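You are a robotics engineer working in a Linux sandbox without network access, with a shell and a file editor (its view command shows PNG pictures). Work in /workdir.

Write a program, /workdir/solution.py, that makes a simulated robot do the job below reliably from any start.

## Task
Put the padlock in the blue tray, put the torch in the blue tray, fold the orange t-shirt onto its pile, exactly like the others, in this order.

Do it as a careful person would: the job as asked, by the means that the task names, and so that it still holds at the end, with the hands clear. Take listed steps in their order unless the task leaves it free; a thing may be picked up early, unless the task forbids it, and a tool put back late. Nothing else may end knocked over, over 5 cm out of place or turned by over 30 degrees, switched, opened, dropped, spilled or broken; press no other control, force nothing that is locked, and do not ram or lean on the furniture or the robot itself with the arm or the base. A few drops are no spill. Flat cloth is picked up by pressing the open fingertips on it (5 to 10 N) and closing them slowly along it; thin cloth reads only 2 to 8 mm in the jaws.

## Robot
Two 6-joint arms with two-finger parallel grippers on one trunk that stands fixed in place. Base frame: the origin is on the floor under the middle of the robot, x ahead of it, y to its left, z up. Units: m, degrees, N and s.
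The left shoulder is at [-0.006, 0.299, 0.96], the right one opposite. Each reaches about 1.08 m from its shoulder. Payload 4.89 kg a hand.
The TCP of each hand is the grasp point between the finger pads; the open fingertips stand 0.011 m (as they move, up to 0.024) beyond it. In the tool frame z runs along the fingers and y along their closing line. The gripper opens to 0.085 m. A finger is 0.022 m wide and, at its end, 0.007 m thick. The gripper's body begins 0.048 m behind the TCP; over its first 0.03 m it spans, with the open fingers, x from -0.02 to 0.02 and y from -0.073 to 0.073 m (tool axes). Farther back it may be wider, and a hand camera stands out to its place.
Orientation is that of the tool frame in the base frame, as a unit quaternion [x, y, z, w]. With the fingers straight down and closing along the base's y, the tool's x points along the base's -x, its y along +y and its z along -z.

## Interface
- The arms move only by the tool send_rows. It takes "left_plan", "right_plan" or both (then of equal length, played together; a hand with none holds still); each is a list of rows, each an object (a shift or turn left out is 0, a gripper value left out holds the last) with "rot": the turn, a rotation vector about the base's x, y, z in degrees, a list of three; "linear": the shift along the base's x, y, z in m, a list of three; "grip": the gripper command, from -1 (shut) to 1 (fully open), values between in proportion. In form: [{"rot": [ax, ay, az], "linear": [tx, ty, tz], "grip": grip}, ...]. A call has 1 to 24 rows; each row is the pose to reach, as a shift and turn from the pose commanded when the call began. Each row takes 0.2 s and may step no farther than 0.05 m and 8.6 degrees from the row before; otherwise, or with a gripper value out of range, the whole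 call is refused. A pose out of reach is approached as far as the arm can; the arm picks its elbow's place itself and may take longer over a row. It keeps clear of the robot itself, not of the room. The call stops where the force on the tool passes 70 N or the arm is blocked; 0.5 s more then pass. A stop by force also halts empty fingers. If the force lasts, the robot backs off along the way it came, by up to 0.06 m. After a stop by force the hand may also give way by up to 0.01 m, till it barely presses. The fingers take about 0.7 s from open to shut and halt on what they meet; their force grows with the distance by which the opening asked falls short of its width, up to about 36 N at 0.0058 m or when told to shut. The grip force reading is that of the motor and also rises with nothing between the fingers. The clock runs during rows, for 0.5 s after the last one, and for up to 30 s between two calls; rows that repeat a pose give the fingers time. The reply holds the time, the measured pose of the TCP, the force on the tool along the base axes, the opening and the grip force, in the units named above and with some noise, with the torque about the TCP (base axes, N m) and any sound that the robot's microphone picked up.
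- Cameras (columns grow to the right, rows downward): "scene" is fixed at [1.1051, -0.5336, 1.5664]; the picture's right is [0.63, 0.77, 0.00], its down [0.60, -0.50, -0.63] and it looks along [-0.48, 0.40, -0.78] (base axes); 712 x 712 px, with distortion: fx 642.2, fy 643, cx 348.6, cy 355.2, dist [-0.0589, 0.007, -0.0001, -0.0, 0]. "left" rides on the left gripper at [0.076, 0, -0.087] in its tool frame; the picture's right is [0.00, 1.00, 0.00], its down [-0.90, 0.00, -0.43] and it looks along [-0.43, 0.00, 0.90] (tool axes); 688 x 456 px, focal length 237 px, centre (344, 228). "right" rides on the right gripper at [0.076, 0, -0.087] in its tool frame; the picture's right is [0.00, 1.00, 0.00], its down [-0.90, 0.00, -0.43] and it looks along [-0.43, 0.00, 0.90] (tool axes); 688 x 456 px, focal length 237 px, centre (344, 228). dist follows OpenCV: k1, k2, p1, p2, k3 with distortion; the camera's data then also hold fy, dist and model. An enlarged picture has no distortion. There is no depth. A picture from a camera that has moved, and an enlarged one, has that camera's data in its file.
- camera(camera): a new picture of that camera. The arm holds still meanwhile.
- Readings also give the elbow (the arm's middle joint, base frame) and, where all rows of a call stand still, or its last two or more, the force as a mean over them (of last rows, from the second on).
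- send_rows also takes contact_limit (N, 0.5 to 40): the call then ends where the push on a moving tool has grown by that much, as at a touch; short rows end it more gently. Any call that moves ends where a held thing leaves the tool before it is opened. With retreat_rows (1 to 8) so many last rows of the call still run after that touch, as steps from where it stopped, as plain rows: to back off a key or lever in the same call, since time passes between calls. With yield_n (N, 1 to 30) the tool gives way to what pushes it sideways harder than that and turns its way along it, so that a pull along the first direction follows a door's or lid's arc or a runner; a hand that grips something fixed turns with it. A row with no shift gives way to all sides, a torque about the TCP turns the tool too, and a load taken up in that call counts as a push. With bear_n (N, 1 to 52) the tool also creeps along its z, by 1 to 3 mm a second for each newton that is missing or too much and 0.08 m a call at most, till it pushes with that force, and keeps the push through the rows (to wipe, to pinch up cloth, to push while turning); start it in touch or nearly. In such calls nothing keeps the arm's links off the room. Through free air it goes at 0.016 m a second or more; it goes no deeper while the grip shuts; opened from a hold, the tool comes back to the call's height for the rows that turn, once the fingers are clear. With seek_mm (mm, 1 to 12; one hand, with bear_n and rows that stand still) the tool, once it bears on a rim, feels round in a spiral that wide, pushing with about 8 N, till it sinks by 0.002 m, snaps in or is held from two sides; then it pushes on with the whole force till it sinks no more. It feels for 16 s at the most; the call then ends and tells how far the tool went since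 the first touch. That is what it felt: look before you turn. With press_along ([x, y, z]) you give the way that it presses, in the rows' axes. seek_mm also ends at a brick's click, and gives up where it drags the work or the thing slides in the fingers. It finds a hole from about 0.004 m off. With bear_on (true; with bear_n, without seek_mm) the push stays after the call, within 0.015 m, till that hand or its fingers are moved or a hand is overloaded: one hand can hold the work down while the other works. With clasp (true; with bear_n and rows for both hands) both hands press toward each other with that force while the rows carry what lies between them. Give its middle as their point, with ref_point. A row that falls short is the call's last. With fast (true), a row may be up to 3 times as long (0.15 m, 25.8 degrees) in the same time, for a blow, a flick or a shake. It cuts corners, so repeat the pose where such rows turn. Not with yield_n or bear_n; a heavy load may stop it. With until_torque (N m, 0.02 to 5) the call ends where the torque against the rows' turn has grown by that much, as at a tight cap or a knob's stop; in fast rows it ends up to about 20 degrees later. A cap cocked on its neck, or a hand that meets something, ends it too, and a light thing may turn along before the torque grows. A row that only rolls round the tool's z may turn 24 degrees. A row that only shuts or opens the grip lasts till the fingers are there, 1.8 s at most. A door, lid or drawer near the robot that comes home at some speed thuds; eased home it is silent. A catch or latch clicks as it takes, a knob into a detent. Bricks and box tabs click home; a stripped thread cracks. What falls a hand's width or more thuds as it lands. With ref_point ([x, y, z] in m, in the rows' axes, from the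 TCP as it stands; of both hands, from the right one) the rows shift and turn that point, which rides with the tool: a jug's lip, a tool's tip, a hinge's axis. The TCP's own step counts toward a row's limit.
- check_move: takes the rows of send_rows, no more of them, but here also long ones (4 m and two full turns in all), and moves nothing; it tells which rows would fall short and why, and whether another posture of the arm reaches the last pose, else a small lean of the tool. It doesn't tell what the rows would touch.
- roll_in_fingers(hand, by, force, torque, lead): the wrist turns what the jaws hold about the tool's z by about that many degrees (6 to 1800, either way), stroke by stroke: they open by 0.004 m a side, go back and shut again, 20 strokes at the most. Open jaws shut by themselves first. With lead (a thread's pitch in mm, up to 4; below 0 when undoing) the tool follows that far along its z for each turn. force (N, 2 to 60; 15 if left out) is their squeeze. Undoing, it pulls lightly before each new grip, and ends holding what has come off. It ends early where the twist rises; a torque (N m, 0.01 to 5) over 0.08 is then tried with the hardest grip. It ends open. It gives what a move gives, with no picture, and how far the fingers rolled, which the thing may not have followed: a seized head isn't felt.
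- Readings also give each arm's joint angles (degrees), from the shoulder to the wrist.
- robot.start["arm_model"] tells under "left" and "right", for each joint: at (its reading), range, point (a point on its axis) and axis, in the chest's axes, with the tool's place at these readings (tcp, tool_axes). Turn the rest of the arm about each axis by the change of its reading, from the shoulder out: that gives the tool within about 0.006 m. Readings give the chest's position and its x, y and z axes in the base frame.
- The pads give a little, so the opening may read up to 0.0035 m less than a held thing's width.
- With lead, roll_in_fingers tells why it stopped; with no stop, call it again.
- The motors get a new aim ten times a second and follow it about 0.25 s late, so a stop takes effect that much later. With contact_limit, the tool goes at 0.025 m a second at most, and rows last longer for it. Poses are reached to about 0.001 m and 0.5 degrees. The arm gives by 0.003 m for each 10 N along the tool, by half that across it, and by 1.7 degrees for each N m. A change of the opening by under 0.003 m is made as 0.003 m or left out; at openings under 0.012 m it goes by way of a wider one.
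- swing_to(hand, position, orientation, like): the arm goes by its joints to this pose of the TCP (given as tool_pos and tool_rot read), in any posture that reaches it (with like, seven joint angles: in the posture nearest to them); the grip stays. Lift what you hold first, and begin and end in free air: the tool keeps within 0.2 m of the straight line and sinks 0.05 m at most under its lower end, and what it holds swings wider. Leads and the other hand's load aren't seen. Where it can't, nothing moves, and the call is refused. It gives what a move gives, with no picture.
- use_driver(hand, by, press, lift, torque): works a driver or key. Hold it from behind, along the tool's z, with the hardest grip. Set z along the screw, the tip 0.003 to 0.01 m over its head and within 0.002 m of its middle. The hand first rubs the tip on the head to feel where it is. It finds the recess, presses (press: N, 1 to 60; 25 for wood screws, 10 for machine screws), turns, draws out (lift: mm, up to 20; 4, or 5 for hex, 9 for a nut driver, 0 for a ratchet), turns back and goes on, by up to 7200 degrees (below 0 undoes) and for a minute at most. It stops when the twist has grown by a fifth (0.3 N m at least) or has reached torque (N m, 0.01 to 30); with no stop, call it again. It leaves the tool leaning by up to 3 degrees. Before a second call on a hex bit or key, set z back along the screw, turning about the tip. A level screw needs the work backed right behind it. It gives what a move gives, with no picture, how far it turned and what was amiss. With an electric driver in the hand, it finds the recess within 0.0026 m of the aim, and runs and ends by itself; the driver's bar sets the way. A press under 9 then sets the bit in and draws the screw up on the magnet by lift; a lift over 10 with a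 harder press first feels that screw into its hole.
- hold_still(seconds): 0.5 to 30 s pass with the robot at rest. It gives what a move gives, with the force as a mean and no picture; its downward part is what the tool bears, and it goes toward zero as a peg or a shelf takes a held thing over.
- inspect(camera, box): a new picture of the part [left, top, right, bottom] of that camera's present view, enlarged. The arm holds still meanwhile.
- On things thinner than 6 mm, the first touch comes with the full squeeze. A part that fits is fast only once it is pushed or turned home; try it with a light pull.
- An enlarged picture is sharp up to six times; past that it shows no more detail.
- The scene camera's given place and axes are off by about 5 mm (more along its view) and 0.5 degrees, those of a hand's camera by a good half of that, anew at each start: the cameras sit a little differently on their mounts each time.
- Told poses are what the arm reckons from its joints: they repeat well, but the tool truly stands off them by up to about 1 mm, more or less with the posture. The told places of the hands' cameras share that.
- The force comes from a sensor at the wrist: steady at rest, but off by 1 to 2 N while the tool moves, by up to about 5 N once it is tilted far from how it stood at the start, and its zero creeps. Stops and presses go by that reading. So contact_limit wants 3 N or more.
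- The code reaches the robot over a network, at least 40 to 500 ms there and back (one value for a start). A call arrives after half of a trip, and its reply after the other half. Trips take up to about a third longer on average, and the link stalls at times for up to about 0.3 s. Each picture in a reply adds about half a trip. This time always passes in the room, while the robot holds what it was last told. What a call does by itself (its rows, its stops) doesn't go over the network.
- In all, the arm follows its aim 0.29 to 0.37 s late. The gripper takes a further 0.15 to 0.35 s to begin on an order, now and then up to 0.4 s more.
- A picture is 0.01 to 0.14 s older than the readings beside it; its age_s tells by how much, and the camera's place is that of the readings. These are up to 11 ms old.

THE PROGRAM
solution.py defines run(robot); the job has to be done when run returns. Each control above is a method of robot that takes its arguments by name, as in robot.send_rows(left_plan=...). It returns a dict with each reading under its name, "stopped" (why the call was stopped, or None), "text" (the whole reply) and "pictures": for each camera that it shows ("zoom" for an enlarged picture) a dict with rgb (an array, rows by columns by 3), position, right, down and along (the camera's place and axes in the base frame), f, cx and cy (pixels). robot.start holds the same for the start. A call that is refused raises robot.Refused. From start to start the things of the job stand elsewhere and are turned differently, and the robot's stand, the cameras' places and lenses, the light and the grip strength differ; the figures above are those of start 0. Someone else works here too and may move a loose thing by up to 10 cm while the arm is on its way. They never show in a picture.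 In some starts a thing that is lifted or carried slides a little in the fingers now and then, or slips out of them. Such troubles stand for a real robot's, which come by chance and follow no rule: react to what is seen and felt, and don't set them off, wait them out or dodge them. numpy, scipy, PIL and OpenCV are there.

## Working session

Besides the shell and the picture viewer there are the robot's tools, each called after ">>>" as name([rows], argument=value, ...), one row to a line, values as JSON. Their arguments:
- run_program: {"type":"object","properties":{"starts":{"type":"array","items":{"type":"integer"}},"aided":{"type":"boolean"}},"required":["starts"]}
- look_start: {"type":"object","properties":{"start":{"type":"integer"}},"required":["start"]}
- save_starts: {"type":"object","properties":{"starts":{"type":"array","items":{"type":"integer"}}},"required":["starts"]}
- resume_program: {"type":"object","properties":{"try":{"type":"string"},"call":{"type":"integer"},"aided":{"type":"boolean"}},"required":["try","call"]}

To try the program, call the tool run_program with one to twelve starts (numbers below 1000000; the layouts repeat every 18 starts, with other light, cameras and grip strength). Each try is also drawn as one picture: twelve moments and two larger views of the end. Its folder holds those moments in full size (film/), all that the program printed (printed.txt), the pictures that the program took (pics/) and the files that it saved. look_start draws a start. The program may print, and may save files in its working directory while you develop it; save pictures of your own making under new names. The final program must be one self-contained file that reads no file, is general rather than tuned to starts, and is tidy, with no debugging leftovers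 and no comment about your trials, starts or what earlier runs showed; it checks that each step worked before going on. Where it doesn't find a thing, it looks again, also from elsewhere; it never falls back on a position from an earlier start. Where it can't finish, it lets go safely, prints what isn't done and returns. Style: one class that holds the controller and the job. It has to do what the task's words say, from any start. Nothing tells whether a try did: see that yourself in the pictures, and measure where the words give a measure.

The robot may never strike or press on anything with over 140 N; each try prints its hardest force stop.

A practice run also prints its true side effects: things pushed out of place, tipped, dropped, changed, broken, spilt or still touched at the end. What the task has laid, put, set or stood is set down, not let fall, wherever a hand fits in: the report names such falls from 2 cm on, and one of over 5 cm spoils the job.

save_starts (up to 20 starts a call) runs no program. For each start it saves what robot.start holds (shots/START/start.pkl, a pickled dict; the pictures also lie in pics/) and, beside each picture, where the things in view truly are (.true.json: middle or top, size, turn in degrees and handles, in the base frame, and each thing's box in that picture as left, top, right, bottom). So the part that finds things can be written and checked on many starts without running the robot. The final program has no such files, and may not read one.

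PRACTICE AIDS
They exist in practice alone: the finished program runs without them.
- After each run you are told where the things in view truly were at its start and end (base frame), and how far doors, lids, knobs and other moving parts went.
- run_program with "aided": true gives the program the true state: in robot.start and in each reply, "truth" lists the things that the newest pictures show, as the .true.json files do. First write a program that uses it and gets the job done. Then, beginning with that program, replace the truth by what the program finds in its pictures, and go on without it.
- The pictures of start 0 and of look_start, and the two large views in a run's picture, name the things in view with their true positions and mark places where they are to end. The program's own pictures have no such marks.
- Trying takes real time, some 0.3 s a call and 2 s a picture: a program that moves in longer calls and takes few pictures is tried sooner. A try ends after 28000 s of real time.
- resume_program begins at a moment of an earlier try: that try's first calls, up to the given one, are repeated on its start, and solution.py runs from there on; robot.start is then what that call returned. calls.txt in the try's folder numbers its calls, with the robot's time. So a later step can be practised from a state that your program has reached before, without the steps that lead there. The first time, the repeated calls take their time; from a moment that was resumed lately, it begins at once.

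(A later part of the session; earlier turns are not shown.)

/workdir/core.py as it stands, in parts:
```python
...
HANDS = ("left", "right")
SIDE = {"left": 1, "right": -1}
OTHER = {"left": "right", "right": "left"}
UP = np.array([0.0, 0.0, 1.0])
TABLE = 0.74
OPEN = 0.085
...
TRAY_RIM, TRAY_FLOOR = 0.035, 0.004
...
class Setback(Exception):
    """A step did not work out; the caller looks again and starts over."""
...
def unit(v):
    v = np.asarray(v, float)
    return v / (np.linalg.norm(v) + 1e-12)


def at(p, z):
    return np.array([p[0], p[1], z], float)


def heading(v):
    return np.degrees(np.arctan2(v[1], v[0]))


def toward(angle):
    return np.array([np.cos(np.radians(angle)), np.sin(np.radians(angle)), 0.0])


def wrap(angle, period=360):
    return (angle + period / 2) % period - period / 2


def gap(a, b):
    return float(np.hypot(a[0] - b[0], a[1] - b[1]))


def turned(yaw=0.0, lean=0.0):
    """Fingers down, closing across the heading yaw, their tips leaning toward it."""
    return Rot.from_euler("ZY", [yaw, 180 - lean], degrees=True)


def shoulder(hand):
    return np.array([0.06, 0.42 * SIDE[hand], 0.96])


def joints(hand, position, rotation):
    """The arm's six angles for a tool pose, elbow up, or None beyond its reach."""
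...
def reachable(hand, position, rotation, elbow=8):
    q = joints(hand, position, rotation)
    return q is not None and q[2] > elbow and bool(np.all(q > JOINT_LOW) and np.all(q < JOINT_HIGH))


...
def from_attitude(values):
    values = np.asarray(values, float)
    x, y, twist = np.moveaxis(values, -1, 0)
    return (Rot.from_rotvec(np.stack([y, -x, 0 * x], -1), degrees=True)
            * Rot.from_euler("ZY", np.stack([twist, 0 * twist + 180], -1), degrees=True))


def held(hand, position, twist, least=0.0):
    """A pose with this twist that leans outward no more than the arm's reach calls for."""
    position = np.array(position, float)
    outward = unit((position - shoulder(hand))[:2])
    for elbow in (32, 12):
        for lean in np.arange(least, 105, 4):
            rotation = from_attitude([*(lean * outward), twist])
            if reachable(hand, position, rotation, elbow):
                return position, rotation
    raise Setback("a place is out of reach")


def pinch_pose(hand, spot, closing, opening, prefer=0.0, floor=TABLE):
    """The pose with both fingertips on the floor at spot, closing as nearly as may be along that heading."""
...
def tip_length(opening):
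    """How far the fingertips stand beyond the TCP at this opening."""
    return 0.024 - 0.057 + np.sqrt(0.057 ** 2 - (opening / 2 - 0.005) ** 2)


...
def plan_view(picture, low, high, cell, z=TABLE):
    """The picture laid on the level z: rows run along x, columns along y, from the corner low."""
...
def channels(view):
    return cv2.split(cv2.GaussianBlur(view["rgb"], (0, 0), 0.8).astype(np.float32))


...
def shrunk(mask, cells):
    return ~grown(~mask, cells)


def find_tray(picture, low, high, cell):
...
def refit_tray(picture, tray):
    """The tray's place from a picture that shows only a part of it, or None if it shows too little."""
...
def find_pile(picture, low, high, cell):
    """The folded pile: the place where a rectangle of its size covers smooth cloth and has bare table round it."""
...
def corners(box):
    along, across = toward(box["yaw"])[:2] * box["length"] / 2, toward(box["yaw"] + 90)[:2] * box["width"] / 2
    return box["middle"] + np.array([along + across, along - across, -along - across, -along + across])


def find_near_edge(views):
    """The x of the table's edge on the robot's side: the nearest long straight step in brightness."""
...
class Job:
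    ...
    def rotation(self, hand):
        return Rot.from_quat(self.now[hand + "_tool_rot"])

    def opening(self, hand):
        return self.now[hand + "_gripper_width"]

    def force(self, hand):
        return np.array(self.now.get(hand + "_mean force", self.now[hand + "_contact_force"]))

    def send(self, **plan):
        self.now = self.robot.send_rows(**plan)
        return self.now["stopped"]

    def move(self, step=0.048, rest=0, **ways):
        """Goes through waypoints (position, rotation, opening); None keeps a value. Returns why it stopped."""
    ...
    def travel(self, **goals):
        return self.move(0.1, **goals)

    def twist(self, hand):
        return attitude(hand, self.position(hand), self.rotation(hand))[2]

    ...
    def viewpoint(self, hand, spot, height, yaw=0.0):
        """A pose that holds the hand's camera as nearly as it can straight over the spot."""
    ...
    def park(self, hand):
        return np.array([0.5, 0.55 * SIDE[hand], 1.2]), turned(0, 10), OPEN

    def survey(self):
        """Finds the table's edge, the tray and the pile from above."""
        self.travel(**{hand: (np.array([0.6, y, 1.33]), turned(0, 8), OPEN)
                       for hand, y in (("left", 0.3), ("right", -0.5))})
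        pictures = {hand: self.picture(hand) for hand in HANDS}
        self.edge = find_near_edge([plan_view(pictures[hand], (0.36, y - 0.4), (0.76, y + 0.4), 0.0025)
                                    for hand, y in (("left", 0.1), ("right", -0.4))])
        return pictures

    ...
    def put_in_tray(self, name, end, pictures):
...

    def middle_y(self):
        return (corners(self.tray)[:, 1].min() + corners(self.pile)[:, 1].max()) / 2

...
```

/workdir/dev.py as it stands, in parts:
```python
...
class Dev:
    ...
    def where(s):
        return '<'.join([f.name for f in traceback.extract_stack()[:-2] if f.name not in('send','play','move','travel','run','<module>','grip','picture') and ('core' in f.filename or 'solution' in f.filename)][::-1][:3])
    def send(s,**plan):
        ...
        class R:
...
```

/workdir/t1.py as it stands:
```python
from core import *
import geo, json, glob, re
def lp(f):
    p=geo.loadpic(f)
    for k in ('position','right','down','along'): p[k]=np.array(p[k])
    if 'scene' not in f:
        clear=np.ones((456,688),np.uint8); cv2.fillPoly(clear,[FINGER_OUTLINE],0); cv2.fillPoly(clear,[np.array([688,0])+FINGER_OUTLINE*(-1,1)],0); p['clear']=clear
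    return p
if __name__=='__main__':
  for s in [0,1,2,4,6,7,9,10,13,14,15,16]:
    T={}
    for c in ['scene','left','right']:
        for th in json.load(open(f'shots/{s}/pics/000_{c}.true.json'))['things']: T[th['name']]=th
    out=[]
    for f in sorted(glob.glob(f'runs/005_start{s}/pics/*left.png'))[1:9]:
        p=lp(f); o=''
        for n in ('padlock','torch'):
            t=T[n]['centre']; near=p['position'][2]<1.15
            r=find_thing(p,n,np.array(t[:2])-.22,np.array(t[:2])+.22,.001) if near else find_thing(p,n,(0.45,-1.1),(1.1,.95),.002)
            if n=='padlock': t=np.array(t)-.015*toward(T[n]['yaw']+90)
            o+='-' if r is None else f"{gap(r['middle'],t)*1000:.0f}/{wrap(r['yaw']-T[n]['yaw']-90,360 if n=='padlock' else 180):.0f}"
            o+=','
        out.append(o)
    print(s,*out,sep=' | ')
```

View /workdir/view/a.png

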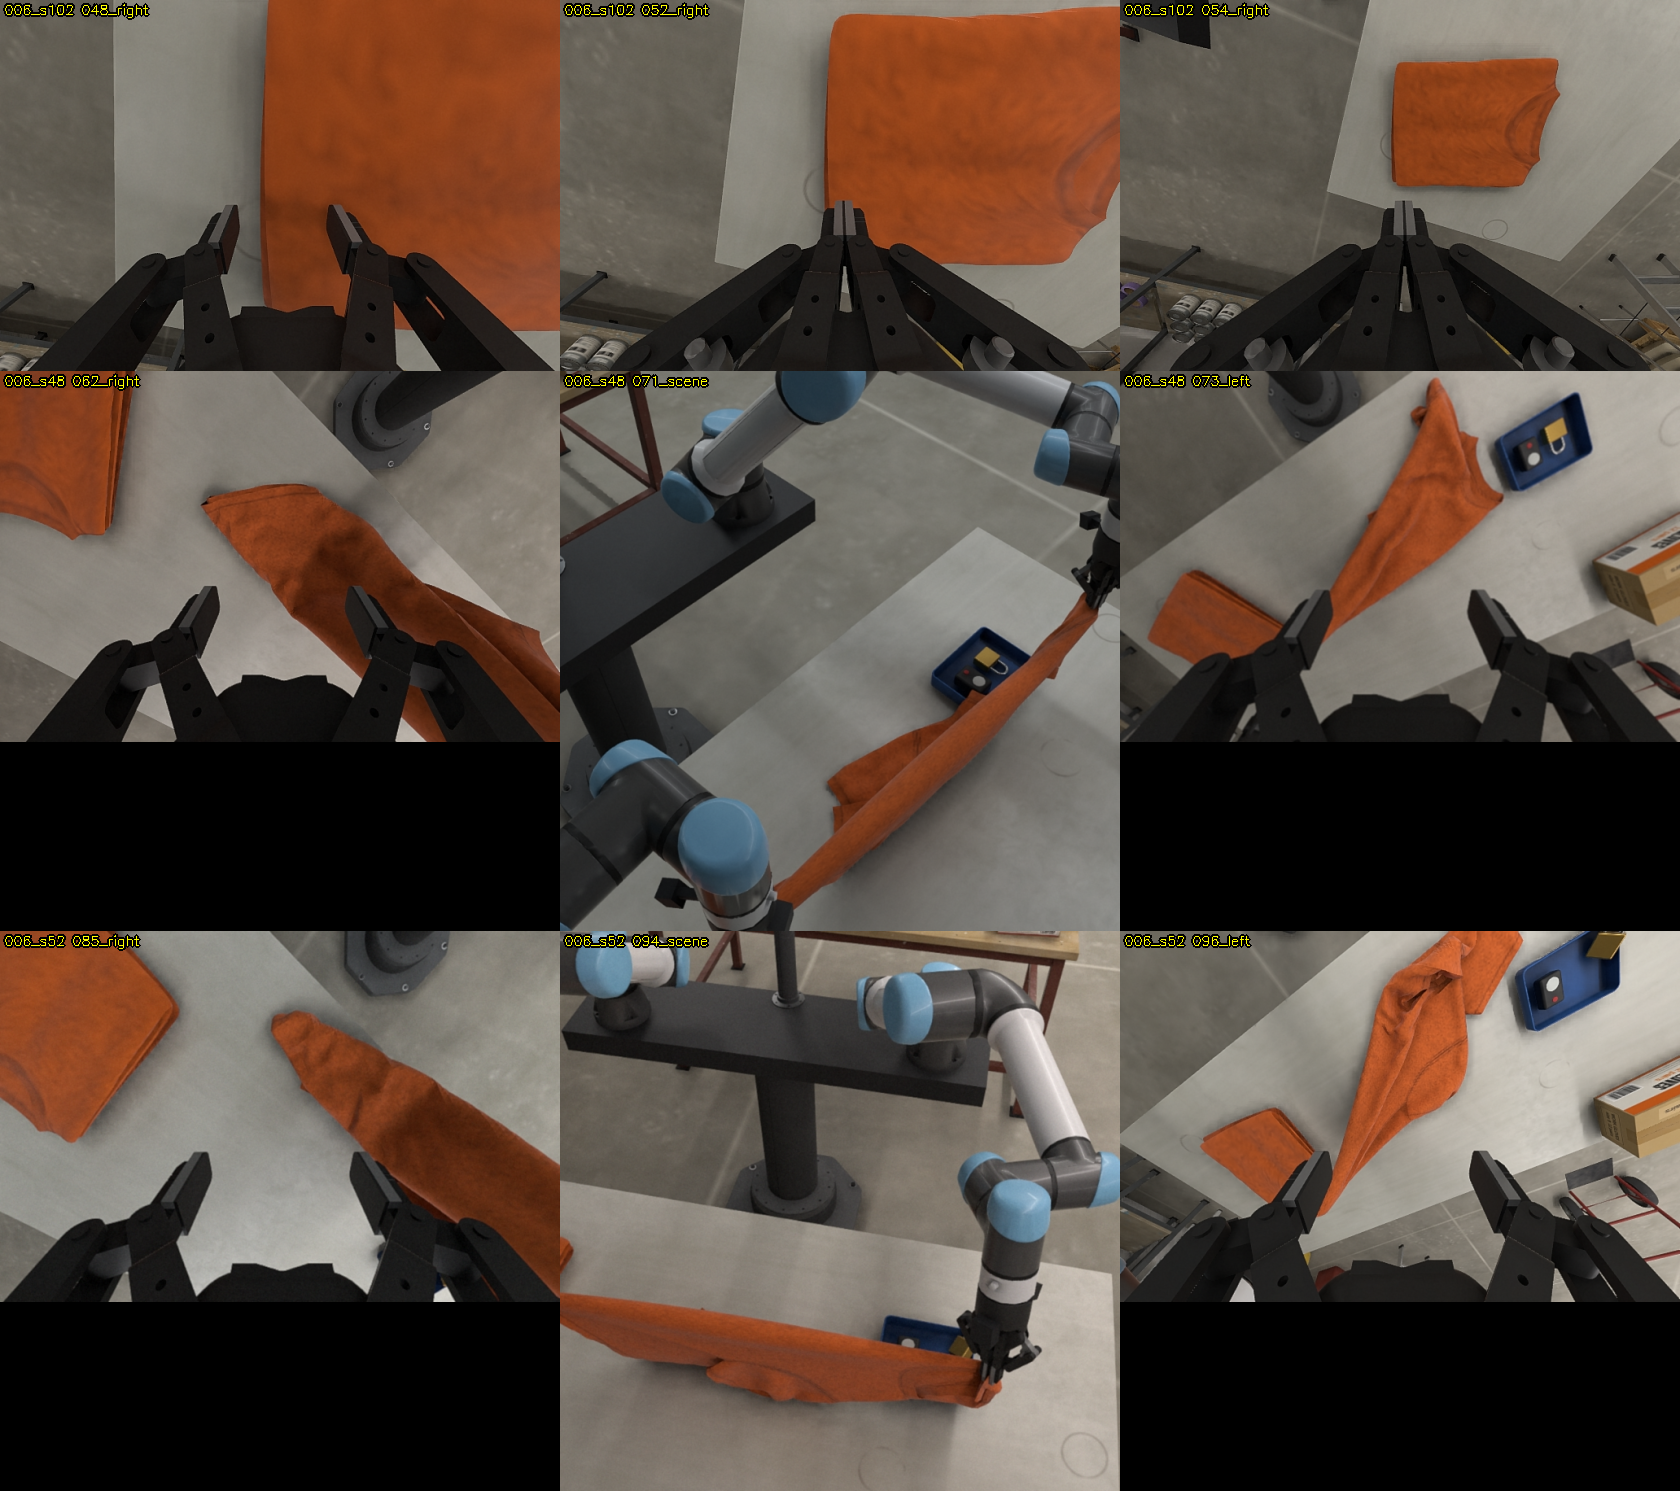

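```bash
cd /workdir && sed -n 316,343p core.py; cat > /tmp/e.py <<'E'
import sys; sys.path.insert(0,'/workdir')
from t1 import *
import json,glob
from PIL import Image
ims=[]
for d in sorted(glob.glob('runs/005_start*'))+['runs/006_start21','runs/006_start26','runs/006_start53','runs/006_start48']:
    fl=sorted(glob.glob(d+'/pics/*left.png'))[1]; fr=sorted(glob.glob(d+'/pics/*right.png'))[1]
    pl,pr=lp(fl),lp(fr)
    edge=find_near_edge([plan_view(p,(0.36,y-.4),(0.76,y+.4),.0025) for p,y in ((pl,.1),(pr,-.4))])
    pile=find_pile(pr,(0.4,-1.25),(1.25,0.2),0.005); tray=find_tray(pl,(.4,-.3),(1.1,.9),.002)
    v=plan_view(pl,(edge+.03,tray['middle'][1]+.12),(edge+.45,tray['middle'][1]+.75),.0025)
    g=np.log(channels(v)[1]+8); st=np.zeros_like(g); st[:,2:-2]=np.clip(g[:,4:]-g[:,:-4],-.15,.15); st*=shrunk(v['seen'],3)
    prof=np.abs(st.sum(0)); k=np.argmax(prof); first=np.argmax(prof>.5*prof.max())
    c=corners(pile)
    print(d[5:],'edge %.2f'%edge,'tray',tray['middle'].round(2),'end %.2f %.2f %.1f'%(v['y'][0,k],v['y'][0,first],prof.max()),'pile',pile['middle'].round(2),pile['yaw'],'left %.2f'%c[:,1].max(),'reach c %.2f'%gap(pile['middle'],shoulder('right')))
E
python3 /tmp/e.py
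```

```text
def find_near_edge(views):
    """The x of the table's edge on the robot's side: the nearest long straight step in brightness."""
    steps = []
    for view in views:
        grey = np.log(channels(view)[1] + 8)
        step = np.zeros_like(grey)
        step[2:-2] = np.clip(grey[4:] - grey[:-4], -0.15, 0.15)
        steps.append(np.where(shrunk(view["seen"], 3), step, 0))
    profile = np.abs(np.hstack(steps).sum(axis=1))
    xs = views[0]["x"][:, 0]
    profile[xs > 0.72] = 0
    profile = ndimage.uniform_filter1d(profile, 3)
    return float(xs[np.argmax(profile)])


class Job:
    def __init__(self, robot):
        self.robot = robot
        self.now = robot.start
        self.edge = None
        self.tray = None
        self.pile = None

    # ------------------------------------------------------------ moving

    def position(self, hand):
        return np.array(self.now[hand + "_tool_pos"])
005_start0 edge 0.60 tray [ 0.86 -0.  ] end 0.34 0.34 25.2 pile [ 0.84 -0.91] 10.0 left -0.74 reach c 0.92
005_start1 edge 0.50 tray [0.76 0.3 ] end 0.65 0.65 25.2 pile [ 0.76 -0.56] 20.0 left -0.37 reach c 0.71
005_start10 edge 0.45 tray [0.64 0.29] end 0.70 0.70 25.2 pile [ 0.78 -0.46] -10.0 left -0.30 reach c 0.72
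005_start13 edge 0.45 tray [0.72 0.15] end 0.49 0.49 25.2 pile [ 0.78 -0.68] -5.0 left -0.53 reach c 0.77
005_start14 edge 0.60 tray [0.86 0.4 ] end 0.75 0.75 25.2 pile [ 0.95 -0.4 ] 5.0 left -0.25 reach c 0.89
005_start15 edge 0.60 tray [0.87 0.4 ] end 0.75 0.75 25.2 pile [ 0.83 -0.55] 5.0 left -0.40 reach c 0.78
005_start16 edge 0.60 tray [0.86 0.5 ] end 0.85 0.85 25.2 pile [ 0.92 -0.39] -5.0 left -0.24 reach c 0.86
005_start2 edge 0.50 tray [0.76 0.2 ] end 0.55 0.54 25.2 pile [ 0.75 -0.74] 15.0 left -0.56 reach c 0.76
005_start4 edge 0.55 tray [0.82 0.15] end 0.50 0.49 25.2 pile [ 0.88 -0.72] 20.0 left -0.52 reach c 0.88
005_start6 edge 0.55 tray [0.82 0.15] end 0.49 0.49 25.2 pile [ 0.83 -0.78] -5.0 left -0.63 reach c 0.85
005_start7 edge 0.50 tray [0.76 0.2 ] end 0.55 0.54 25.2 pile [ 0.79 -0.74] 15.0 left -0.56 reach c 0.80
005_start9 edge 0.55 tray [0.82 0.4 ] end 0.75 0.74 25.2 pile [ 0.82 -0.4 ] 15.0 left -0.21 reach c 0.76
006_start21 edge 0.45 tray [0.72 0.25] end 0.60 0.59 25.2 pile [ 0.76 -0.62] -10.0 left -0.45 reach c 0.73
006_start26 edge 0.45 tray [0.72 0.15] end 0.49 0.49 25.2 pile [ 0.68 -0.68] -5.0 left -0.52 reach c 0.67
006_start53 edge 0.55 tray [0.82 0.49] end 0.84 0.84 25.2 pile [ 0.86 -0.31] 5.0 left -0.16 reach c 0.81
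006_start48 edge 0.45 tray [0.72 0.45] end 0.80 0.79 25.2 pile [ 0.73 -0.52] 20.0 left -0.32 reach c 0.68
```

```bash
cd /workdir && python3 - <<'E'
s=open('core.py').read()
s=s.replace('''    position = np.array(position, float)
    outward = unit((position - shoulder(hand))[:2])
    for elbow in (32, 12):
        for lean in np.arange(least, 105, 4):
            rotation = from_attitude([*(lean * outward), twist])
            if reachable(hand, position, rotation, elbow):
                return position, rotation
    raise Setback("a place is out of reach")
''','''    outward = unit((np.array(position, float) - shoulder(hand))[:2])
    leans = np.arange(least, 80, 4.0)
    rotations = from_attitude(np.column_stack([np.outer(leans, outward), np.full(len(leans), twist)]))
    for short in np.arange(0, 0.5, 0.01):
        place = position - short * at(outward, 0)
        for elbow in (32, 14):
            for index in range(len(leans)):
                if reachable(hand, place, rotations[index], elbow):
                    return place, rotations[index]
    raise Setback("a place is out of reach")


def span(z):
    """How far from its shoulder's axis a hand can hold cloth at this height."""
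    return np.sqrt(1.045 ** 2 - (z - 0.93) ** 2)
''')
s=s.replace('"""A pose with this twist that leans outward no more than the arm\'s reach calls for."""','"""The nearest pose with this twist; it leans outward no more than the arm\'s reach calls for."""')
s=s.replace('''class Job:
    def __init__''','''def find_left_end(picture, edge, tray):
    """The y at which the table ends beyond the tray."""
    y = tray["middle"][1]
    view = plan_view(picture, (edge + 0.03, y + 0.1), (edge + 0.45, y + 0.75), 0.0025)
    grey = np.log(channels(view)[1] + 8)
    step = np.zeros_like(grey)
    step[:, 2:-2] = np.clip(grey[:, 4:] - grey[:, :-4], -0.15, 0.15)
    profile = np.abs((step * shrunk(view["seen"], 3)).mean(axis=0))
    return float(view["y"][0, np.argmax(profile > 0.6 * profile.max())])


class Job:
    def __init__''')
i=s.index('    def middle_y(self):')
s=s[:i]+'''    def slide_tray(self, shift):
        """Takes the tray by the rim at its left end and slides it over the table."""
        along = toward(90 + wrap(self.tray["yaw"] - 90, 180))
        rim = at(self.tray["middle"], TABLE + TRAY_RIM + 0.011) + 0.083 * along
        goal = rim + at(shift, 0)
        rotation = next(turned(heading(along) - 90, lean) for lean in range(0, 44, 4)
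                        if all(reachable("left", place + rise * UP, turned(heading(along) - 90, lean), 20)
                               for place in (rim, goal) for rise in (0, 0.06)))
        self.travel(left=[(rim + 0.06 * UP, rotation, 0.03), (), ()])
        self.move(left=[(rim + 0.02 * UP,), (rim,), (None, None, 0)])
        self.move(0.03, left=[(goal,), (), (None, None, 0.03), (goal + 0.06 * UP,)])
        self.travel(left=self.viewpoint("left", goal[:2] - 0.083 * along[:2], 0.3))
        guess = dict(self.tray, middle=self.tray["middle"] + shift)
        self.tray = refit_tray(self.picture("left"), guess) or guess

    def make_room(self):
        """Slides the tray toward the table's end and lays out the place for folding."""
        self.low = corners(self.pile)[:, 1].max()
        ys = corners(self.tray)[:, 1]
        shift = min(max(0.5, self.low + 0.95) - ys.min(), self.end - 0.02 - ys.max())
        if shift > 0.03:
            self.slide_tray(np.array([0, shift]))
        self.high = corners(self.tray)[:, 1].min()
        self.centre = min(max(0.0, self.low + 0.39), self.high - 0.41)

    def holds_cloth(self, hand):
        return 0.0008 < self.opening(hand) < 0.02

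    def haul(self, holding, step=0.075, **ways):
        """Moves with cloth in these hands."""
        if self.move(step, **ways) or not all(map(self.holds_cloth, holding)):
            raise Setback("the shirt slipped out of the jaws")

    def pinch(self, opening=0.045, press=0.0, **grasps):
        """Presses the open fingertips on the cloth at these poses and shuts them."""
        rise = tip_length(0) - tip_length(opening)
        self.move(0.1, **{hand: [(position + 0.05 * UP, rotation, opening), (position + 0.02 * UP,), (position + 0.005 * UP,),
                                 (position - press * UP,), (), (position + (rise - press) * UP, None, 0), (), (), (), ()]
                          for hand, (position, rotation) in grasps.items()})
        if not all(map(self.holds_cloth, grasps)):
            raise Setback("a pinch missed the shirt")

    def pinch_tip(self, hand, view, direction):
        """Pinches the point of the shirt that lies farthest in this direction."""
        if view["shirt"] is None:
            raise Setback("the shirt is not to be seen")
        outline = view["shirt"]["outline"]
        tip = outline[np.argmax(outline @ direction[:2])]
        near = view["shirt"]["mask"] & (np.hypot(view["x"] - tip[0], view["y"] - tip[1]) < 0.06)
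        inward = unit([view["x"][near].mean() - tip[0], view["y"][near].mean() - tip[1]])
        self.pinch(**{hand: pinch_pose(hand, tip + 0.022 * inward, heading(inward) + 90, 0.045)})
        return tip

    def take_heap(self, hand):
        self.travel(**{hand: self.viewpoint(hand, (self.edge + 0.25, (self.low + self.high) / 2 - 0.1), 0.5),
                       OTHER[hand]: self.park(OTHER[hand])})
        view = self.cloth_view(self.picture(hand), z=TABLE + 0.07)
        mask = view["shirt"]["mask"]
        position, rotation = pinch_pose(hand, (view["x"][mask].mean(), view["y"][mask].mean()), 90, 0.06, floor=TABLE + 0.075)
        self.move(0.1, **{hand: [(position + 0.12 * UP, rotation, 0.06), (position + 0.05 * UP,), (position + 0.015 * UP,),
                                 (position,), (position + 0.002 * UP, None, 0), (), (), (), ()]})

    def take_lowest(self, hand, length):
        """Lets the shirt hang from this hand, trails its lowest end on the table and takes that with the other."""
        side, other = SIDE[hand], OTHER[hand]
        x = self.edge + 0.1
        farthest = 0.42 - np.sqrt(0.8 ** 2 - (x - 0.06) ** 2)
        top = np.array([x, side * max(side * self.centre - 0.15, farthest), 1.56])
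        z = TABLE + length - 0.24

        def fits(place):
            return self.low - 0.1 < place[1] < self.high - 0.14 and gap(place, shoulder(hand)) < span(z) - 0.02

        options = [(far, angle) for far in np.arange(0.15, 0.46, 0.02) for angle in range(0, 80, 5)
                   if fits(top + far * toward(side * angle))]
        far, angle = max(options, key=lambda option: option[0] + 0.002 * option[1], default=(0.15, 0))
        direction = toward(side * angle)
        here = self.position(hand)
        way = [here + 0.06 * UP, at(here * 0.3 + top * 0.7, 1.1), top, top,
               at(top + 0.12 * far * direction, TABLE + length + 0.04), at(top + 0.8 * far * direction, z), at(top + far * direction, z)]
        twists = np.interp(range(7), (0, 2), (self.twist(hand), heading(top - shoulder(hand))))
        away = (np.array([0.55, top[1] - 0.48 * side, 1.15]), turned(40 * side, 10))
        self.haul([hand], 0.085, **{hand: [held(hand, place, twist) for place, twist in zip(way, twists)],
                                    other: [(None, None, OPEN), away, (), (), (), (),
                                            self.viewpoint(other, top - 0.02 * direction, 0.36, 40 * side)]}, rest=1)
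        self.pinch_tip(other, self.cloth_view(self.picture(other)), -direction)

    def pair(self, x, z, width, y=None, skew=0.0, tilt=0.0):
        """Poses for both hands side by side; skew and tilt put the left one farther out and higher."""
        y = self.centre if y is None else y
        half = np.sqrt(width ** 2 - skew ** 2 - tilt ** 2) / 2
        return {hand: held(hand, np.array([x + side * skew / 2, y + side * half, z + side * tilt / 2]), -25 * side)
                for hand, side in SIDE.items()}

    def haul_pair(self, *pairs, step=0.075, rest=0):
        self.haul(HANDS, step, rest=rest, **{hand: [pair[hand] for pair in pairs] for hand in HANDS})

    def stretch(self, most):
        """Draws the hands apart till the cloth between them is taut, and returns its length."""
        line = self.position("left") - self.position("right")
        extra = unit(line) * (most - np.linalg.norm(line)) / 2
        self.move(**{hand: (self.position(hand) + side * extra,) for hand, side in SIDE.items()}, contact_limit=3)
        if not all(map(self.holds_cloth, HANDS)):
            raise Setback("the shirt slipped out of the jaws")
        return np.linalg.norm(self.position("left") - self.position("right"))

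    def raised(self, rise):
        return {hand: held(hand, self.position(hand) + rise * UP, self.twist(hand)) for hand in HANDS}
'''
s=s.replace('''                                    for hand, y in (("left", 0.1), ("right", -0.4))])
        return pictures''','''                                    for hand, y in (("left", 0.1), ("right", -0.4))])
        return pictures''')
open('core.py','w').write(s)
E
cat > solution.py <<'E'
import sys; sys.path.insert(0,'/workdir')
from dev import *
class X(Dev,Job):
    def rigid(x):
        pics=x.survey(); x.pile=find_pile(pics['right'],(0.4,-1.25),(1.25,0.2),0.005); left=pics['left']; pics=list(pics.values())
        for name,end in (('padlock',1),('torch',-1)):
            for k in range(5):
                try: x.put_in_tray(name,end,pics if k==0 else ()); break
                except Setback as e: x.say('SETBACK',e)
        x.end=find_left_end(left,x.edge,x.tray)
    def cloth(x):
        var=x.no//18
        x.take_heap('right')
        x.take_lowest('right',.52); x.take_lowest('left',.72); x.take_lowest('right',.76)
        e=x.edge
        x.haul_pair(x.raised(.05),x.pair(e+.03,1.3,.64),rest=1)
        D=x.stretch(.84); x.say('DIAG',D); D-=.02
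        xe=min(e+.5,.99); h=max(.1,(.48-(xe-e-.08))/.75)
        x.haul_pair(x.pair(e-.02,1.2,D),x.pair(xe,TABLE+h,D))
        p=x.position('left')
        x.move(.1,left=[held('left',at(p-[0,.03,0],.81),-25),(None,None,OPEN),held('left',at(p,1.0),-25),x.viewpoint('left',(e+.17,x.centre),.45,-30)])
        v=x.cloth_view(x.picture('left'))
        x.say('S2',x.pinch_tip('left',v,unit([-1,.5 if var%2 else -.1])))
        x.haul_pair(x.raised(.05),x.pair(e+.1,1.2,.42),x.pair(e+.0,1.45,.42),rest=1)
        D=x.stretch(.76); x.say('SIDE',D); D-=.015
        t=np.clip((.6-D)*1.2,0,.1) if .48<D<.64 else 0
        if var>=2: t*=.4
        x.picture('scene')
        xe=min(e+.52,1.0)
        x.haul_pair(x.pair(e-.07,1.36,D,tilt=t),x.pair(e-.05,1.15,D,tilt=t),x.pair(e+.12,.95,D,tilt=t*.7,skew=t*.7),x.pair(xe-.08,.83,D,skew=t),x.pair(xe,.79,D,skew=t),rest=1)
        c=x.centre
        x.move(.1,**{h:[(None,None,OPEN),held(h,x.position(h)+.1*UP,x.twist(h)),x.viewpoint(h,(e+.25,c+.2*s),.5)] for h,s in SIDE.items()})
        x.picture('left'); x.picture('right')
def run(robot):
    x=X(robot); x.rigid(); x.make_room(); x.say('yc',x.centre,'edge',x.edge,x.low,x.high)
    try: x.cloth()
    except Setback as e: x.say('SETBACK',e); print(e); x.picture('scene')
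E
cat > fake.py <<'E'
"""kinematic dry run of motion plans: no physics"""
import sys; sys.path.insert(0,'/workdir')
from core import *
class Fake:
    def __init__(s):
        s.p={'left':np.array([.5,.55,1.2]),'right':np.array([.5,-.55,1.2])}; s.R={h:turned(0,10) for h in HANDS}; s.w={h:OPEN for h in HANDS}; s.t=0; s.warn=[]; s.start=s.state(); s.minclear=9
    def state(s):
        o={'stopped':None,'text':'','time_s':s.t}
        for h in HANDS: o.update({h+'_tool_pos':s.p[h].tolist(),h+'_tool_rot':s.R[h].as_quat().tolist(),h+'_gripper_width':max(s.w[h],.003),h+'_contact_force':[0,0,0]})
        return o
    def send_rows(s,**k):
        base={h:(s.p[h],s.R[h]) for h in HANDS}; n=max(len(k.get(h+'_plan',[])) for h in HANDS); assert n<=24
        import traceback
        who=[f.name for f in traceback.extract_stack() if f.name not in('<module>','send','play','move','send_rows','travel','haul','haul_pair')][-1]
        for i in range(n):
            for h in HANDS:
                if h+'_plan' not in k: continue
                r=k[h+'_plan'][i]; p=base[h][0]+r['linear']; R=Rot.from_rotvec(r['rot'],degrees=True)*base[h][1]; m=3 if k.get('fast') else 1
                assert np.linalg.norm(p-s.p[h])<=.05*m+1e-6 and np.degrees((R*s.R[h].inv()).magnitude())<=8.6*m,'step'
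                s.p[h],s.R[h]=p,R
                if 'grip' in r: s.w[h]=(r['grip']+1)/2*OPEN
                if not reachable(h,p,R,2): s.warn.append((who,h,p.round(2).tolist(),None if joints(h,p,R) is None else joints(h,p,R).round().tolist()))
            c=clearance(s.p,s.R)
            if c<0.02: s.warn.append((who,'clear',round(c,3),s.p['left'].round(2).tolist(),s.p['right'].round(2).tolist()))
        s.t+=n*.2+.9
        return s.state()
def chain(h,p,R):
    q=joints(h,p,R)
    if q is None: return None
    side=SIDE[h]; sw=np.radians(-side*q[0]); o=np.array([np.cos(sw),np.sin(sw),0]); sd=np.array([-o[1],o[0],0]); l,e=np.radians(q[1:3])
    sh=shoulder(h); el=sh+.425*(o*np.sin(l)+UP*np.cos(l)); w1=el+.392*(o*np.sin(l+e)+UP*np.cos(l+e)); a=R.apply(UP); w=p-.242*a
    w2=w1-side*.134*sd
    return [(sh-side*.137*sd,el-side*.137*sd,.06),(el-side*.137*sd,el,.06),(el,w1,.05),(w1,w2,.05),(w2,w,.05),(w,p-.06*a,.05),(p-.06*a,p+.02*a,.03),(p+R.apply([.076,0,-.087]),p+R.apply([.03,0,-.1]),.03)]
def clearance(P,R):
    A,B=chain('left',P['left'],R['left']),chain('right',P['right'],R['right'])
    if A is None or B is None: return 9
    t=np.linspace(0,1,8)[:,None]
    pa=np.vstack([a+(b-a)*t for a,b,r in A]); ra=np.repeat([r for *_,r in A],8); pb=np.vstack([a+(b-a)*t for a,b,r in B]); rb=np.repeat([r for *_,r in B],8)
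    return (np.linalg.norm(pa[:,None]-pb[None],axis=2)-ra[:,None]-rb[None]).min()
LAY={0:(.6,0.,(.84,-.91),10),1:(.5,.3,(.76,-.56),20),10:(.45,.3,(.78,-.46),-10),13:(.45,.15,(.78,-.68),-5),14:(.6,.4,(.95,-.4),5),15:(.6,.4,(.83,-.55),5),16:(.6,.5,(.92,-.39),-5),2:(.5,.2,(.75,-.74),15),4:(.55,.15,(.88,-.72),20),6:(.55,.15,(.83,-.78),-5),9:(.55,.4,(.82,-.4),15),8:(.45,.15,(.68,-.68),-5),17:(.55,.5,(.86,-.31),5),12:(.45,.45,(.73,-.52),20)}
def setup(x,no):
    e,ty,pm,py=LAY[no]; x.edge=e; x.tray=dict(middle=np.array([e+.27,ty]),yaw=90.,length=.17,width=.13); x.pile=dict(middle=np.array(pm),yaw=float(py),length=.35,width=.28); x.end=ty+.345
E
cat > /tmp/f.py <<'E'
import sys; sys.path.insert(0,'/workdir')
import os,time; os.chdir('/tmp')
from fake import *
import core, solution
core.refit_tray=lambda p,t:t
class Y(solution.X):
    def picture(s,c): return None
    def say(s,*a): pass
    def cloth_view(s,*a,**k):
        c=np.array([s.edge+.28,s.low+.3]); return dict(shirt=dict(mask=np.array([True])),x=c[:1],y=c[1:])
    def pinch_tip(s,h,v,d):
        tip=(s.position(h)+s.rotation(h).apply([.076,0,-.087]))[:2]; tip[0]=s.edge+.1
        s.pinch(**{h:pinch_pose(h,tip,heading(d)+90,.045)})
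    def stretch(s,m): return super().stretch(.77 if m>.8 else .55)
for no in LAY:
    f=Fake(); x=Y(f); x.no=no; setup(x,no); x.make_room(); t=f.t; t0=time.process_time()
    try: x.cloth()
    except Setback as e: print('SB',e)
    print(no,'c %.2f'%x.centre,'t',round(f.t-t),'cpu %.1f'%(time.process_time()-t0),len(f.warn),f.warn[:3])
E
python3 /tmp/f.py
```

```text
0 c -0.26 t 61 cpu 0.2 0 []
1 c 0.02 t 62 cpu 0.1 0 []
10 c 0.05 t 62 cpu 0.1 0 []
13 c -0.11 t 61 cpu 0.2 0 []
14 c 0.14 t 61 cpu 0.2 0 []
15 c 0.00 t 61 cpu 0.1 0 []
16 c 0.15 t 61 cpu 0.1 1 [('take_heap', 'right', [0.89, 0.06, 0.96], None)]
2 c -0.06 t 62 cpu 0.1 0 []
4 c -0.11 t 61 cpu 0.1 0 []
6 c -0.11 t 61 cpu 0.1 0 []
9 c 0.14 t 61 cpu 0.1 1 [('take_heap', 'right', [0.84, 0.08, 0.95], None)]
8 c -0.11 t 61 cpu 0.1 0 []
17 c 0.23 t 61 cpu 0.1 1 [('take_heap', 'right', [0.84, 0.14, 0.96], None)]
12 c 0.06 t 62 cpu 0.1 0 []
```

```bash
cd /workdir && sed -i 's/(position + 0.12 \* UP, rotation, 0.06), (position + 0.05 \* UP,)/(position + 0.09 * UP, rotation, 0.06), (position + 0.045 * UP,)/' core.py
```

```text
(no output)
```

>>> run_program(starts=[0,1,10,14,20,22,27,35,49,52,62,59], aided=true)

```text
start 0: the program ran to its end; ended at 92 s after 55 calls; force stops 0; side effects: crew tray was pushed out of place; crew tee is still touched; picture: runs/007_start0/film.png
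truly, at the start (base frame, m): padlock middle [0.725, -0.042, 0.749], turned -107.0 degrees; blue tray inside top [0.87, 0.0, 0.744], turned -90.0 degrees; torch middle [0.843, -0.181, 0.754], turned -125.0 degrees; orange t-shirt middle [0.901, -0.423, 0.781], its own corners (two of the hem, then the upper outer ends) [[0.783, -0.343, 0.742], [0.907, -0.405, 0.741], [0.797, -0.472, 0.743], [0.857, -0.328, 0.741]], the middle of its top edge [1.033, -0.471, 0.749], 13% lying open
truly, at the end (base frame, m): padlock middle [0.87, 0.264, 0.753], turned -90.0 degrees; blue tray inside top [0.87, 0.234, 0.744], turned -90.0 degrees; torch middle [0.874, 0.198, 0.758], turned -90.0 degrees; orange t-shirt middle [0.831, -0.452, 0.907], its own corners (two of the hem, then the upper outer ends) [[0.765, -0.549, 0.984], [0.797, -0.565, 1.179], [0.748, -0.35, 0.767], [0.881, -0.265, 0.751]], the middle of its top edge [0.766, -0.328, 0.743], 14% lying open
a place is out of reach

start 1: the program ran to its end; ended at 136 s after 68 calls; force stops 0; side effects: crew tray was pushed out of place; picture: runs/007_start1/film.png
truly, at the start (base frame, m): padlock middle [0.566, 0.148, 0.749], turned -159.0 degrees; blue tray inside top [0.77, 0.3, 0.744], turned -90.0 degrees; torch middle [0.607, 0.275, 0.754], turned 115.0 degrees; orange t-shirt middle [0.8, -0.106, 0.781], its own corners (two of the hem, then the upper outer ends) [[0.691, -0.014, 0.742], [0.807, -0.089, 0.741], [0.692, -0.145, 0.743], [0.765, -0.006, 0.741]], the middle of its top edge [0.927, -0.166, 0.749], 13% lying open; blue tray middle [0.77, 0.3, 0.757], turned -90.0 degrees
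truly, at the end (base frame, m): padlock middle [0.771, 0.573, 0.753], turned -90.0 degrees; blue tray inside top [0.771, 0.54, 0.744], turned -90.0 degrees; torch middle [0.77, 0.507, 0.758], turned 90.0 degrees; orange t-shirt middle [0.826, 0.093, 0.747], its own corners (two of the hem, then the upper outer ends) [[0.988, 0.113, 0.741], [0.941, -0.257, 0.742], [1.06, 0.276, 0.756], [0.484, 0.157, 0.691]], the middle of its top edge [0.729, 0.325, 0.742], 55% lying open

start 10: the program ran to its end; ended at 134 s after 68 calls; force stops 0; side effects: crew tray was pushed out of place; picture: runs/007_start10/film.png
truly, at the start (base frame, m): padlock middle [0.602, 0.542, 0.749], turned -1.0 degrees; blue tray inside top [0.65, 0.294, 0.744], turned 90.0 degrees; torch middle [0.513, 0.304, 0.754], turned -10.0 degrees; orange t-shirt middle [0.771, -0.096, 0.781], its own corners (two of the hem, then the upper outer ends) [[0.659, -0.007, 0.742], [0.778, -0.078, 0.741], [0.664, -0.138, 0.743], [0.734, 0.002, 0.741]], the middle of its top edge [0.899, -0.153, 0.749], 13% lying open; blue tray middle [0.65, 0.294, 0.757], turned 90.0 degrees
truly, at the end (base frame, m): padlock middle [0.645, 0.626, 0.753], turned -89.0 degrees; blue tray inside top [0.65, 0.593, 0.744], turned 91.0 degrees; torch middle [0.647, 0.56, 0.758], turned -89.0 degrees; orange t-shirt middle [0.671, 0.118, 0.746], its own corners (two of the hem, then the upper outer ends) [[0.977, 0.233, 0.746], [0.968, -0.04, 0.756], [0.453, -0.011, 0.745], [0.475, 0.234, 0.766]], the middle of its top edge [0.401, 0.091, 0.721], 70% lying open

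start 14: the program ran to its end; ended at 128 s after 68 calls; force stops 0; side effects: crew tray was pushed out of place; picture: runs/007_start14/film.png
truly, at the start (base frame, m): padlock middle [0.702, 0.565, 0.749], turned 120.0 degrees; blue tray inside top [0.87, 0.4, 0.744], turned -90.0 degrees; torch middle [0.725, 0.459, 0.754], turned -88.0 degrees; orange t-shirt middle [0.916, -0.107, 0.781], its own corners (two of the hem, then the upper outer ends) [[0.803, -0.02, 0.742], [0.923, -0.089, 0.741], [0.81, -0.15, 0.743], [0.877, -0.009, 0.741]], the middle of its top edge [1.045, -0.162, 0.749], 13% lying open
truly, at the end (base frame, m): padlock middle [0.867, 0.681, 0.753], turned 90.0 degrees; blue tray inside top [0.869, 0.645, 0.744], turned -90.0 degrees; torch middle [0.868, 0.613, 0.758], turned -89.0 degrees; orange t-shirt middle [0.809, 0.173, 0.731], its own corners (two of the hem, then the upper outer ends) [[0.701, -0.221, 0.744], [0.987, -0.1, 0.771], [1.034, 0.435, 0.759], [0.589, 0.241, 0.55]], the middle of its top edge [0.717, 0.453, 0.742], 78% lying open

start 20: the program ran to its end; ended at 139 s after 68 calls; force stops 0; side effects: crew tray was pushed out of place; picture: runs/007_start20/film.png
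truly, at the start (base frame, m): padlock middle [0.595, 0.281, 0.749], turned -47.0 degrees; blue tray inside top [0.77, 0.2, 0.744], turned -90.0 degrees; torch middle [0.712, 0.032, 0.754], turned -24.0 degrees; orange t-shirt middle [0.809, -0.181, 0.781], its own corners (two of the hem, then the upper outer ends) [[0.687, -0.105, 0.742], [0.813, -0.163, 0.741], [0.706, -0.234, 0.743], [0.761, -0.087, 0.741]], the middle of its top edge [0.942, -0.224, 0.749], 13% lying open; blue tray middle [0.77, 0.2, 0.757], turned -90.0 degrees
truly, at the end (base frame, m): padlock middle [0.77, 0.475, 0.753], turned -90.0 degrees; blue tray inside top [0.77, 0.442, 0.744], turned -90.0 degrees; torch middle [0.771, 0.409, 0.758], turned -90.0 degrees; orange t-shirt middle [0.825, -0.041, 0.746], its own corners (two of the hem, then the upper outer ends) [[0.824, -0.266, 0.742], [0.958, -0.311, 0.761], [1.041, 0.246, 0.76], [0.479, -0.032, 0.681]], the middle of its top edge [0.715, 0.217, 0.742], 69% lying open

start 22: the program ran to its end; ended at 135 s after 68 calls; force stops 0; side effects: crew tray was pushed out of place; picture: runs/007_start22/film.png
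truly, at the start (base frame, m): padlock middle [0.689, 0.217, 0.749], turned -103.0 degrees; blue tray inside top [0.82, 0.15, 0.744], turned -90.0 degrees; torch middle [0.624, 0.13, 0.754], turned 106.0 degrees; orange t-shirt middle [0.863, -0.338, 0.781], its own corners (two of the hem, then the upper outer ends) [[0.737, -0.271, 0.742], [0.866, -0.32, 0.741], [0.765, -0.399, 0.743], [0.808, -0.248, 0.741]], the middle of its top edge [0.999, -0.371, 0.749], 13% lying open; blue tray middle [0.82, 0.15, 0.757], turned -90.0 degrees
truly, at the end (base frame, m): padlock middle [0.823, 0.436, 0.753], turned -89.0 degrees; blue tray inside top [0.82, 0.398, 0.744], turned -90.0 degrees; torch middle [0.822, 0.369, 0.758], turned 90.0 degrees; orange t-shirt middle [0.911, -0.013, 0.751], its own corners (two of the hem, then the upper outer ends) [[0.912, -0.038, 0.763], [0.964, -0.365, 0.75], [0.96, 0.169, 0.751], [0.634, 0.036, 0.753]], the middle of its top edge [0.864, 0.234, 0.742], 43% lying open

start 27: the program ran to its end; ended at 146 s after 68 calls; force stops 0; side effects: crew tray was pushed out of place; picture: runs/007_start27/film.png
truly, at the start (base frame, m): padlock middle [0.597, 0.438, 0.749], turned 174.0 degrees; blue tray inside top [0.82, 0.4, 0.744], turned -90.0 degrees; torch middle [0.614, 0.319, 0.754], turned 168.0 degrees; orange t-shirt middle [0.876, -0.068, 0.781], its own corners (two of the hem, then the upper outer ends) [[0.733, -0.074, 0.742], [0.87, -0.05, 0.741], [0.822, -0.17, 0.743], [0.784, -0.018, 0.741]], the middle of its top edge [1.011, -0.028, 0.749], 13% lying open
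truly, at the end (base frame, m): padlock middle [0.816, 0.674, 0.753], turned 91.0 degrees; blue tray inside top [0.819, 0.64, 0.744], turned -90.0 degrees; torch middle [0.818, 0.607, 0.758], turned 90.0 degrees; orange t-shirt middle [0.862, 0.252, 0.75], its own corners (two of the hem, then the upper outer ends) [[0.979, 0.242, 0.773], [0.973, -0.091, 0.755], [0.911, 0.38, 0.759], [0.526, 0.338, 0.706]], the middle of its top edge [0.835, 0.511, 0.747], 53% lying open

start 35: the program ran to its end; ended at 161 s after 78 calls; force stops 0; side effects: crew tray was pushed out of place; picture: runs/007_start35/film.png
truly, at the start (base frame, m): padlock middle [0.66, 0.472, 0.749], turned 133.0 degrees; blue tray inside top [0.82, 0.5, 0.744], turned -90.0 degrees; torch middle [0.627, 0.266, 0.754], turned 61.0 degrees; orange t-shirt middle [0.901, 0.072, 0.781], its own corners (two of the hem, then the upper outer ends) [[0.781, 0.15, 0.742], [0.906, 0.09, 0.741], [0.798, 0.02, 0.743], [0.854, 0.166, 0.741]], the middle of its top edge [1.034, 0.027, 0.749], 13% lying open
truly, at the end (base frame, m): padlock middle [0.823, 0.765, 0.753], turned 89.0 degrees; blue tray inside top [0.819, 0.736, 0.744], turned -90.0 degrees; torch middle [0.818, 0.699, 0.758], turned 90.0 degrees; orange t-shirt middle [0.875, 0.251, 0.745], its own corners (two of the hem, then the upper outer ends) [[0.738, 0.182, 0.756], [0.988, -0.133, 0.742], [0.567, 0.128, 0.749], [1.027, 0.587, 0.758]], the middle of its top edge [0.722, 0.467, 0.742], 63% lying open

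start 49: the program ran to its end; ended at 149 s after 84 calls; force stops 0; side effects: crew tray was pushed out of place; picture: runs/007_start49/film.png
truly, at the start (base frame, m): padlock middle [0.593, 0.296, 0.749], turned 86.0 degrees; blue tray inside top [0.72, 0.15, 0.744], turned -90.0 degrees; torch middle [0.522, 0.027, 0.754], turned 49.0 degrees; orange t-shirt middle [0.791, -0.339, 0.781], its own corners (two of the hem, then the upper outer ends) [[0.673, -0.26, 0.742], [0.797, -0.321, 0.741], [0.688, -0.389, 0.743], [0.746, -0.244, 0.741]], the middle of its top edge [0.924, -0.386, 0.749], 13% lying open; blue tray middle [0.72, 0.15, 0.757], turned -90.0 degrees
truly, at the end (base frame, m): padlock middle [0.719, 0.417, 0.753], turned 90.0 degrees; blue tray inside top [0.721, 0.386, 0.744], turned -90.0 degrees; torch middle [0.718, 0.35, 0.758], turned 91.0 degrees; orange t-shirt middle [0.68, -0.137, 0.744], its own corners (two of the hem, then the upper outer ends) [[0.956, -0.319, 0.764], [0.935, 0.067, 0.754], [0.457, 0.113, 0.772], [0.516, -0.312, 0.745]], the middle of its top edge [0.432, -0.167, 0.664], 66% lying open

start 52: the program ran to its end; ended at 147 s after 83 calls; force stops 0; side effects: crew tray was pushed out of place; picture: runs/007_start52/film.png
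truly, at the start (base frame, m): padlock middle [0.776, 0.66, 0.749], turned -14.0 degrees; blue tray inside top [0.87, 0.5, 0.744], turned -90.0 degrees; torch middle [0.676, 0.597, 0.754], turned 118.0 degrees; orange t-shirt middle [0.881, 0.082, 0.781], its own corners (two of the hem, then the upper outer ends) [[0.738, 0.086, 0.742], [0.876, 0.1, 0.741], [0.82, -0.016, 0.743], [0.792, 0.138, 0.741]], the middle of its top edge [1.018, 0.113, 0.749], 13% lying open
truly, at the end (base frame, m): padlock middle [0.871, 0.767, 0.753], turned -90.0 degrees; blue tray inside top [0.869, 0.735, 0.744], turned -90.0 degrees; torch middle [0.87, 0.702, 0.758], turned 90.0 degrees; orange t-shirt middle [0.765, 0.13, 0.737], its own corners (two of the hem, then the upper outer ends) [[0.954, 0.336, 0.759], [1.037, 0.007, 0.764], [0.574, 0.005, 0.767], [0.563, 0.324, 0.686]], the middle of its top edge [0.562, 0.073, 0.601], 55% lying open

start 62: the program ran to its end; ended at 124 s after 68 calls; force stops 0; side effects: crew tray was pushed out of place; picture: runs/007_start62/film.png
truly, at the start (base frame, m): padlock middle [0.558, 0.255, 0.749], turned 131.0 degrees; blue tray inside top [0.72, 0.15, 0.744], turned -90.0 degrees; torch middle [0.503, 0.069, 0.754], turned 50.0 degrees; orange t-shirt middle [0.686, -0.25, 0.781], its own corners (two of the hem, then the upper outer ends) [[0.546, -0.223, 0.742], [0.684, -0.232, 0.741], [0.61, -0.337, 0.743], [0.607, -0.18, 0.741]], the middle of its top edge [0.826, -0.242, 0.749], 13% lying open; blue tray middle [0.72, 0.15, 0.757], turned -90.0 degrees
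truly, at the end (base frame, m): padlock middle [0.718, 0.425, 0.753], turned 90.0 degrees; blue tray inside top [0.72, 0.392, 0.744], turned -90.0 degrees; torch middle [0.722, 0.359, 0.758], turned 90.0 degrees; orange t-shirt middle [0.879, 0.035, 0.753], its own corners (two of the hem, then the upper outer ends) [[0.774, 0.018, 0.755], [0.966, -0.399, 0.747], [0.888, 0.154, 0.755], [0.741, 0.273, 0.745]], the middle of its top edge [0.806, 0.254, 0.755], 34% lying open

start 59: the program ran to its end; ended at 134 s after 68 calls; force stops 0; side effects: crew tray was pushed out of place; picture: runs/007_start59/film.png
truly, at the start (base frame, m): padlock middle [0.571, 0.218, 0.749], turned -58.0 degrees; blue tray inside top [0.72, 0.25, 0.744], turned -90.0 degrees; torch middle [0.554, 0.056, 0.754], turned -94.0 degrees; orange t-shirt middle [0.771, -0.252, 0.781], its own corners (two of the hem, then the upper outer ends) [[0.628, -0.257, 0.742], [0.765, -0.235, 0.741], [0.716, -0.353, 0.743], [0.679, -0.201, 0.741]], the middle of its top edge [0.906, -0.213, 0.749], 13% lying open; folded orange t-shirt middle [0.794, -0.526, 0.769], turned -94.0 degrees; blue tray middle [0.72, 0.25, 0.757], turned -90.0 degrees; folded orange t-shirt middle [0.799, -0.539, 0.749], turned -96.0 degrees
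truly, at the end (base frame, m): padlock middle [0.721, 0.523, 0.753], turned -90.0 degrees; blue tray inside top [0.721, 0.489, 0.744], turned -90.0 degrees; torch middle [0.721, 0.456, 0.758], turned -90.0 degrees; orange t-shirt middle [0.831, 0.024, 0.749], its own corners (two of the hem, then the upper outer ends) [[0.88, -0.007, 0.756], [0.859, -0.246, 0.742], [0.989, 0.28, 0.778], [0.519, 0.078, 0.752]], the middle of its top edge [0.675, 0.24, 0.742], 51% lying open
```

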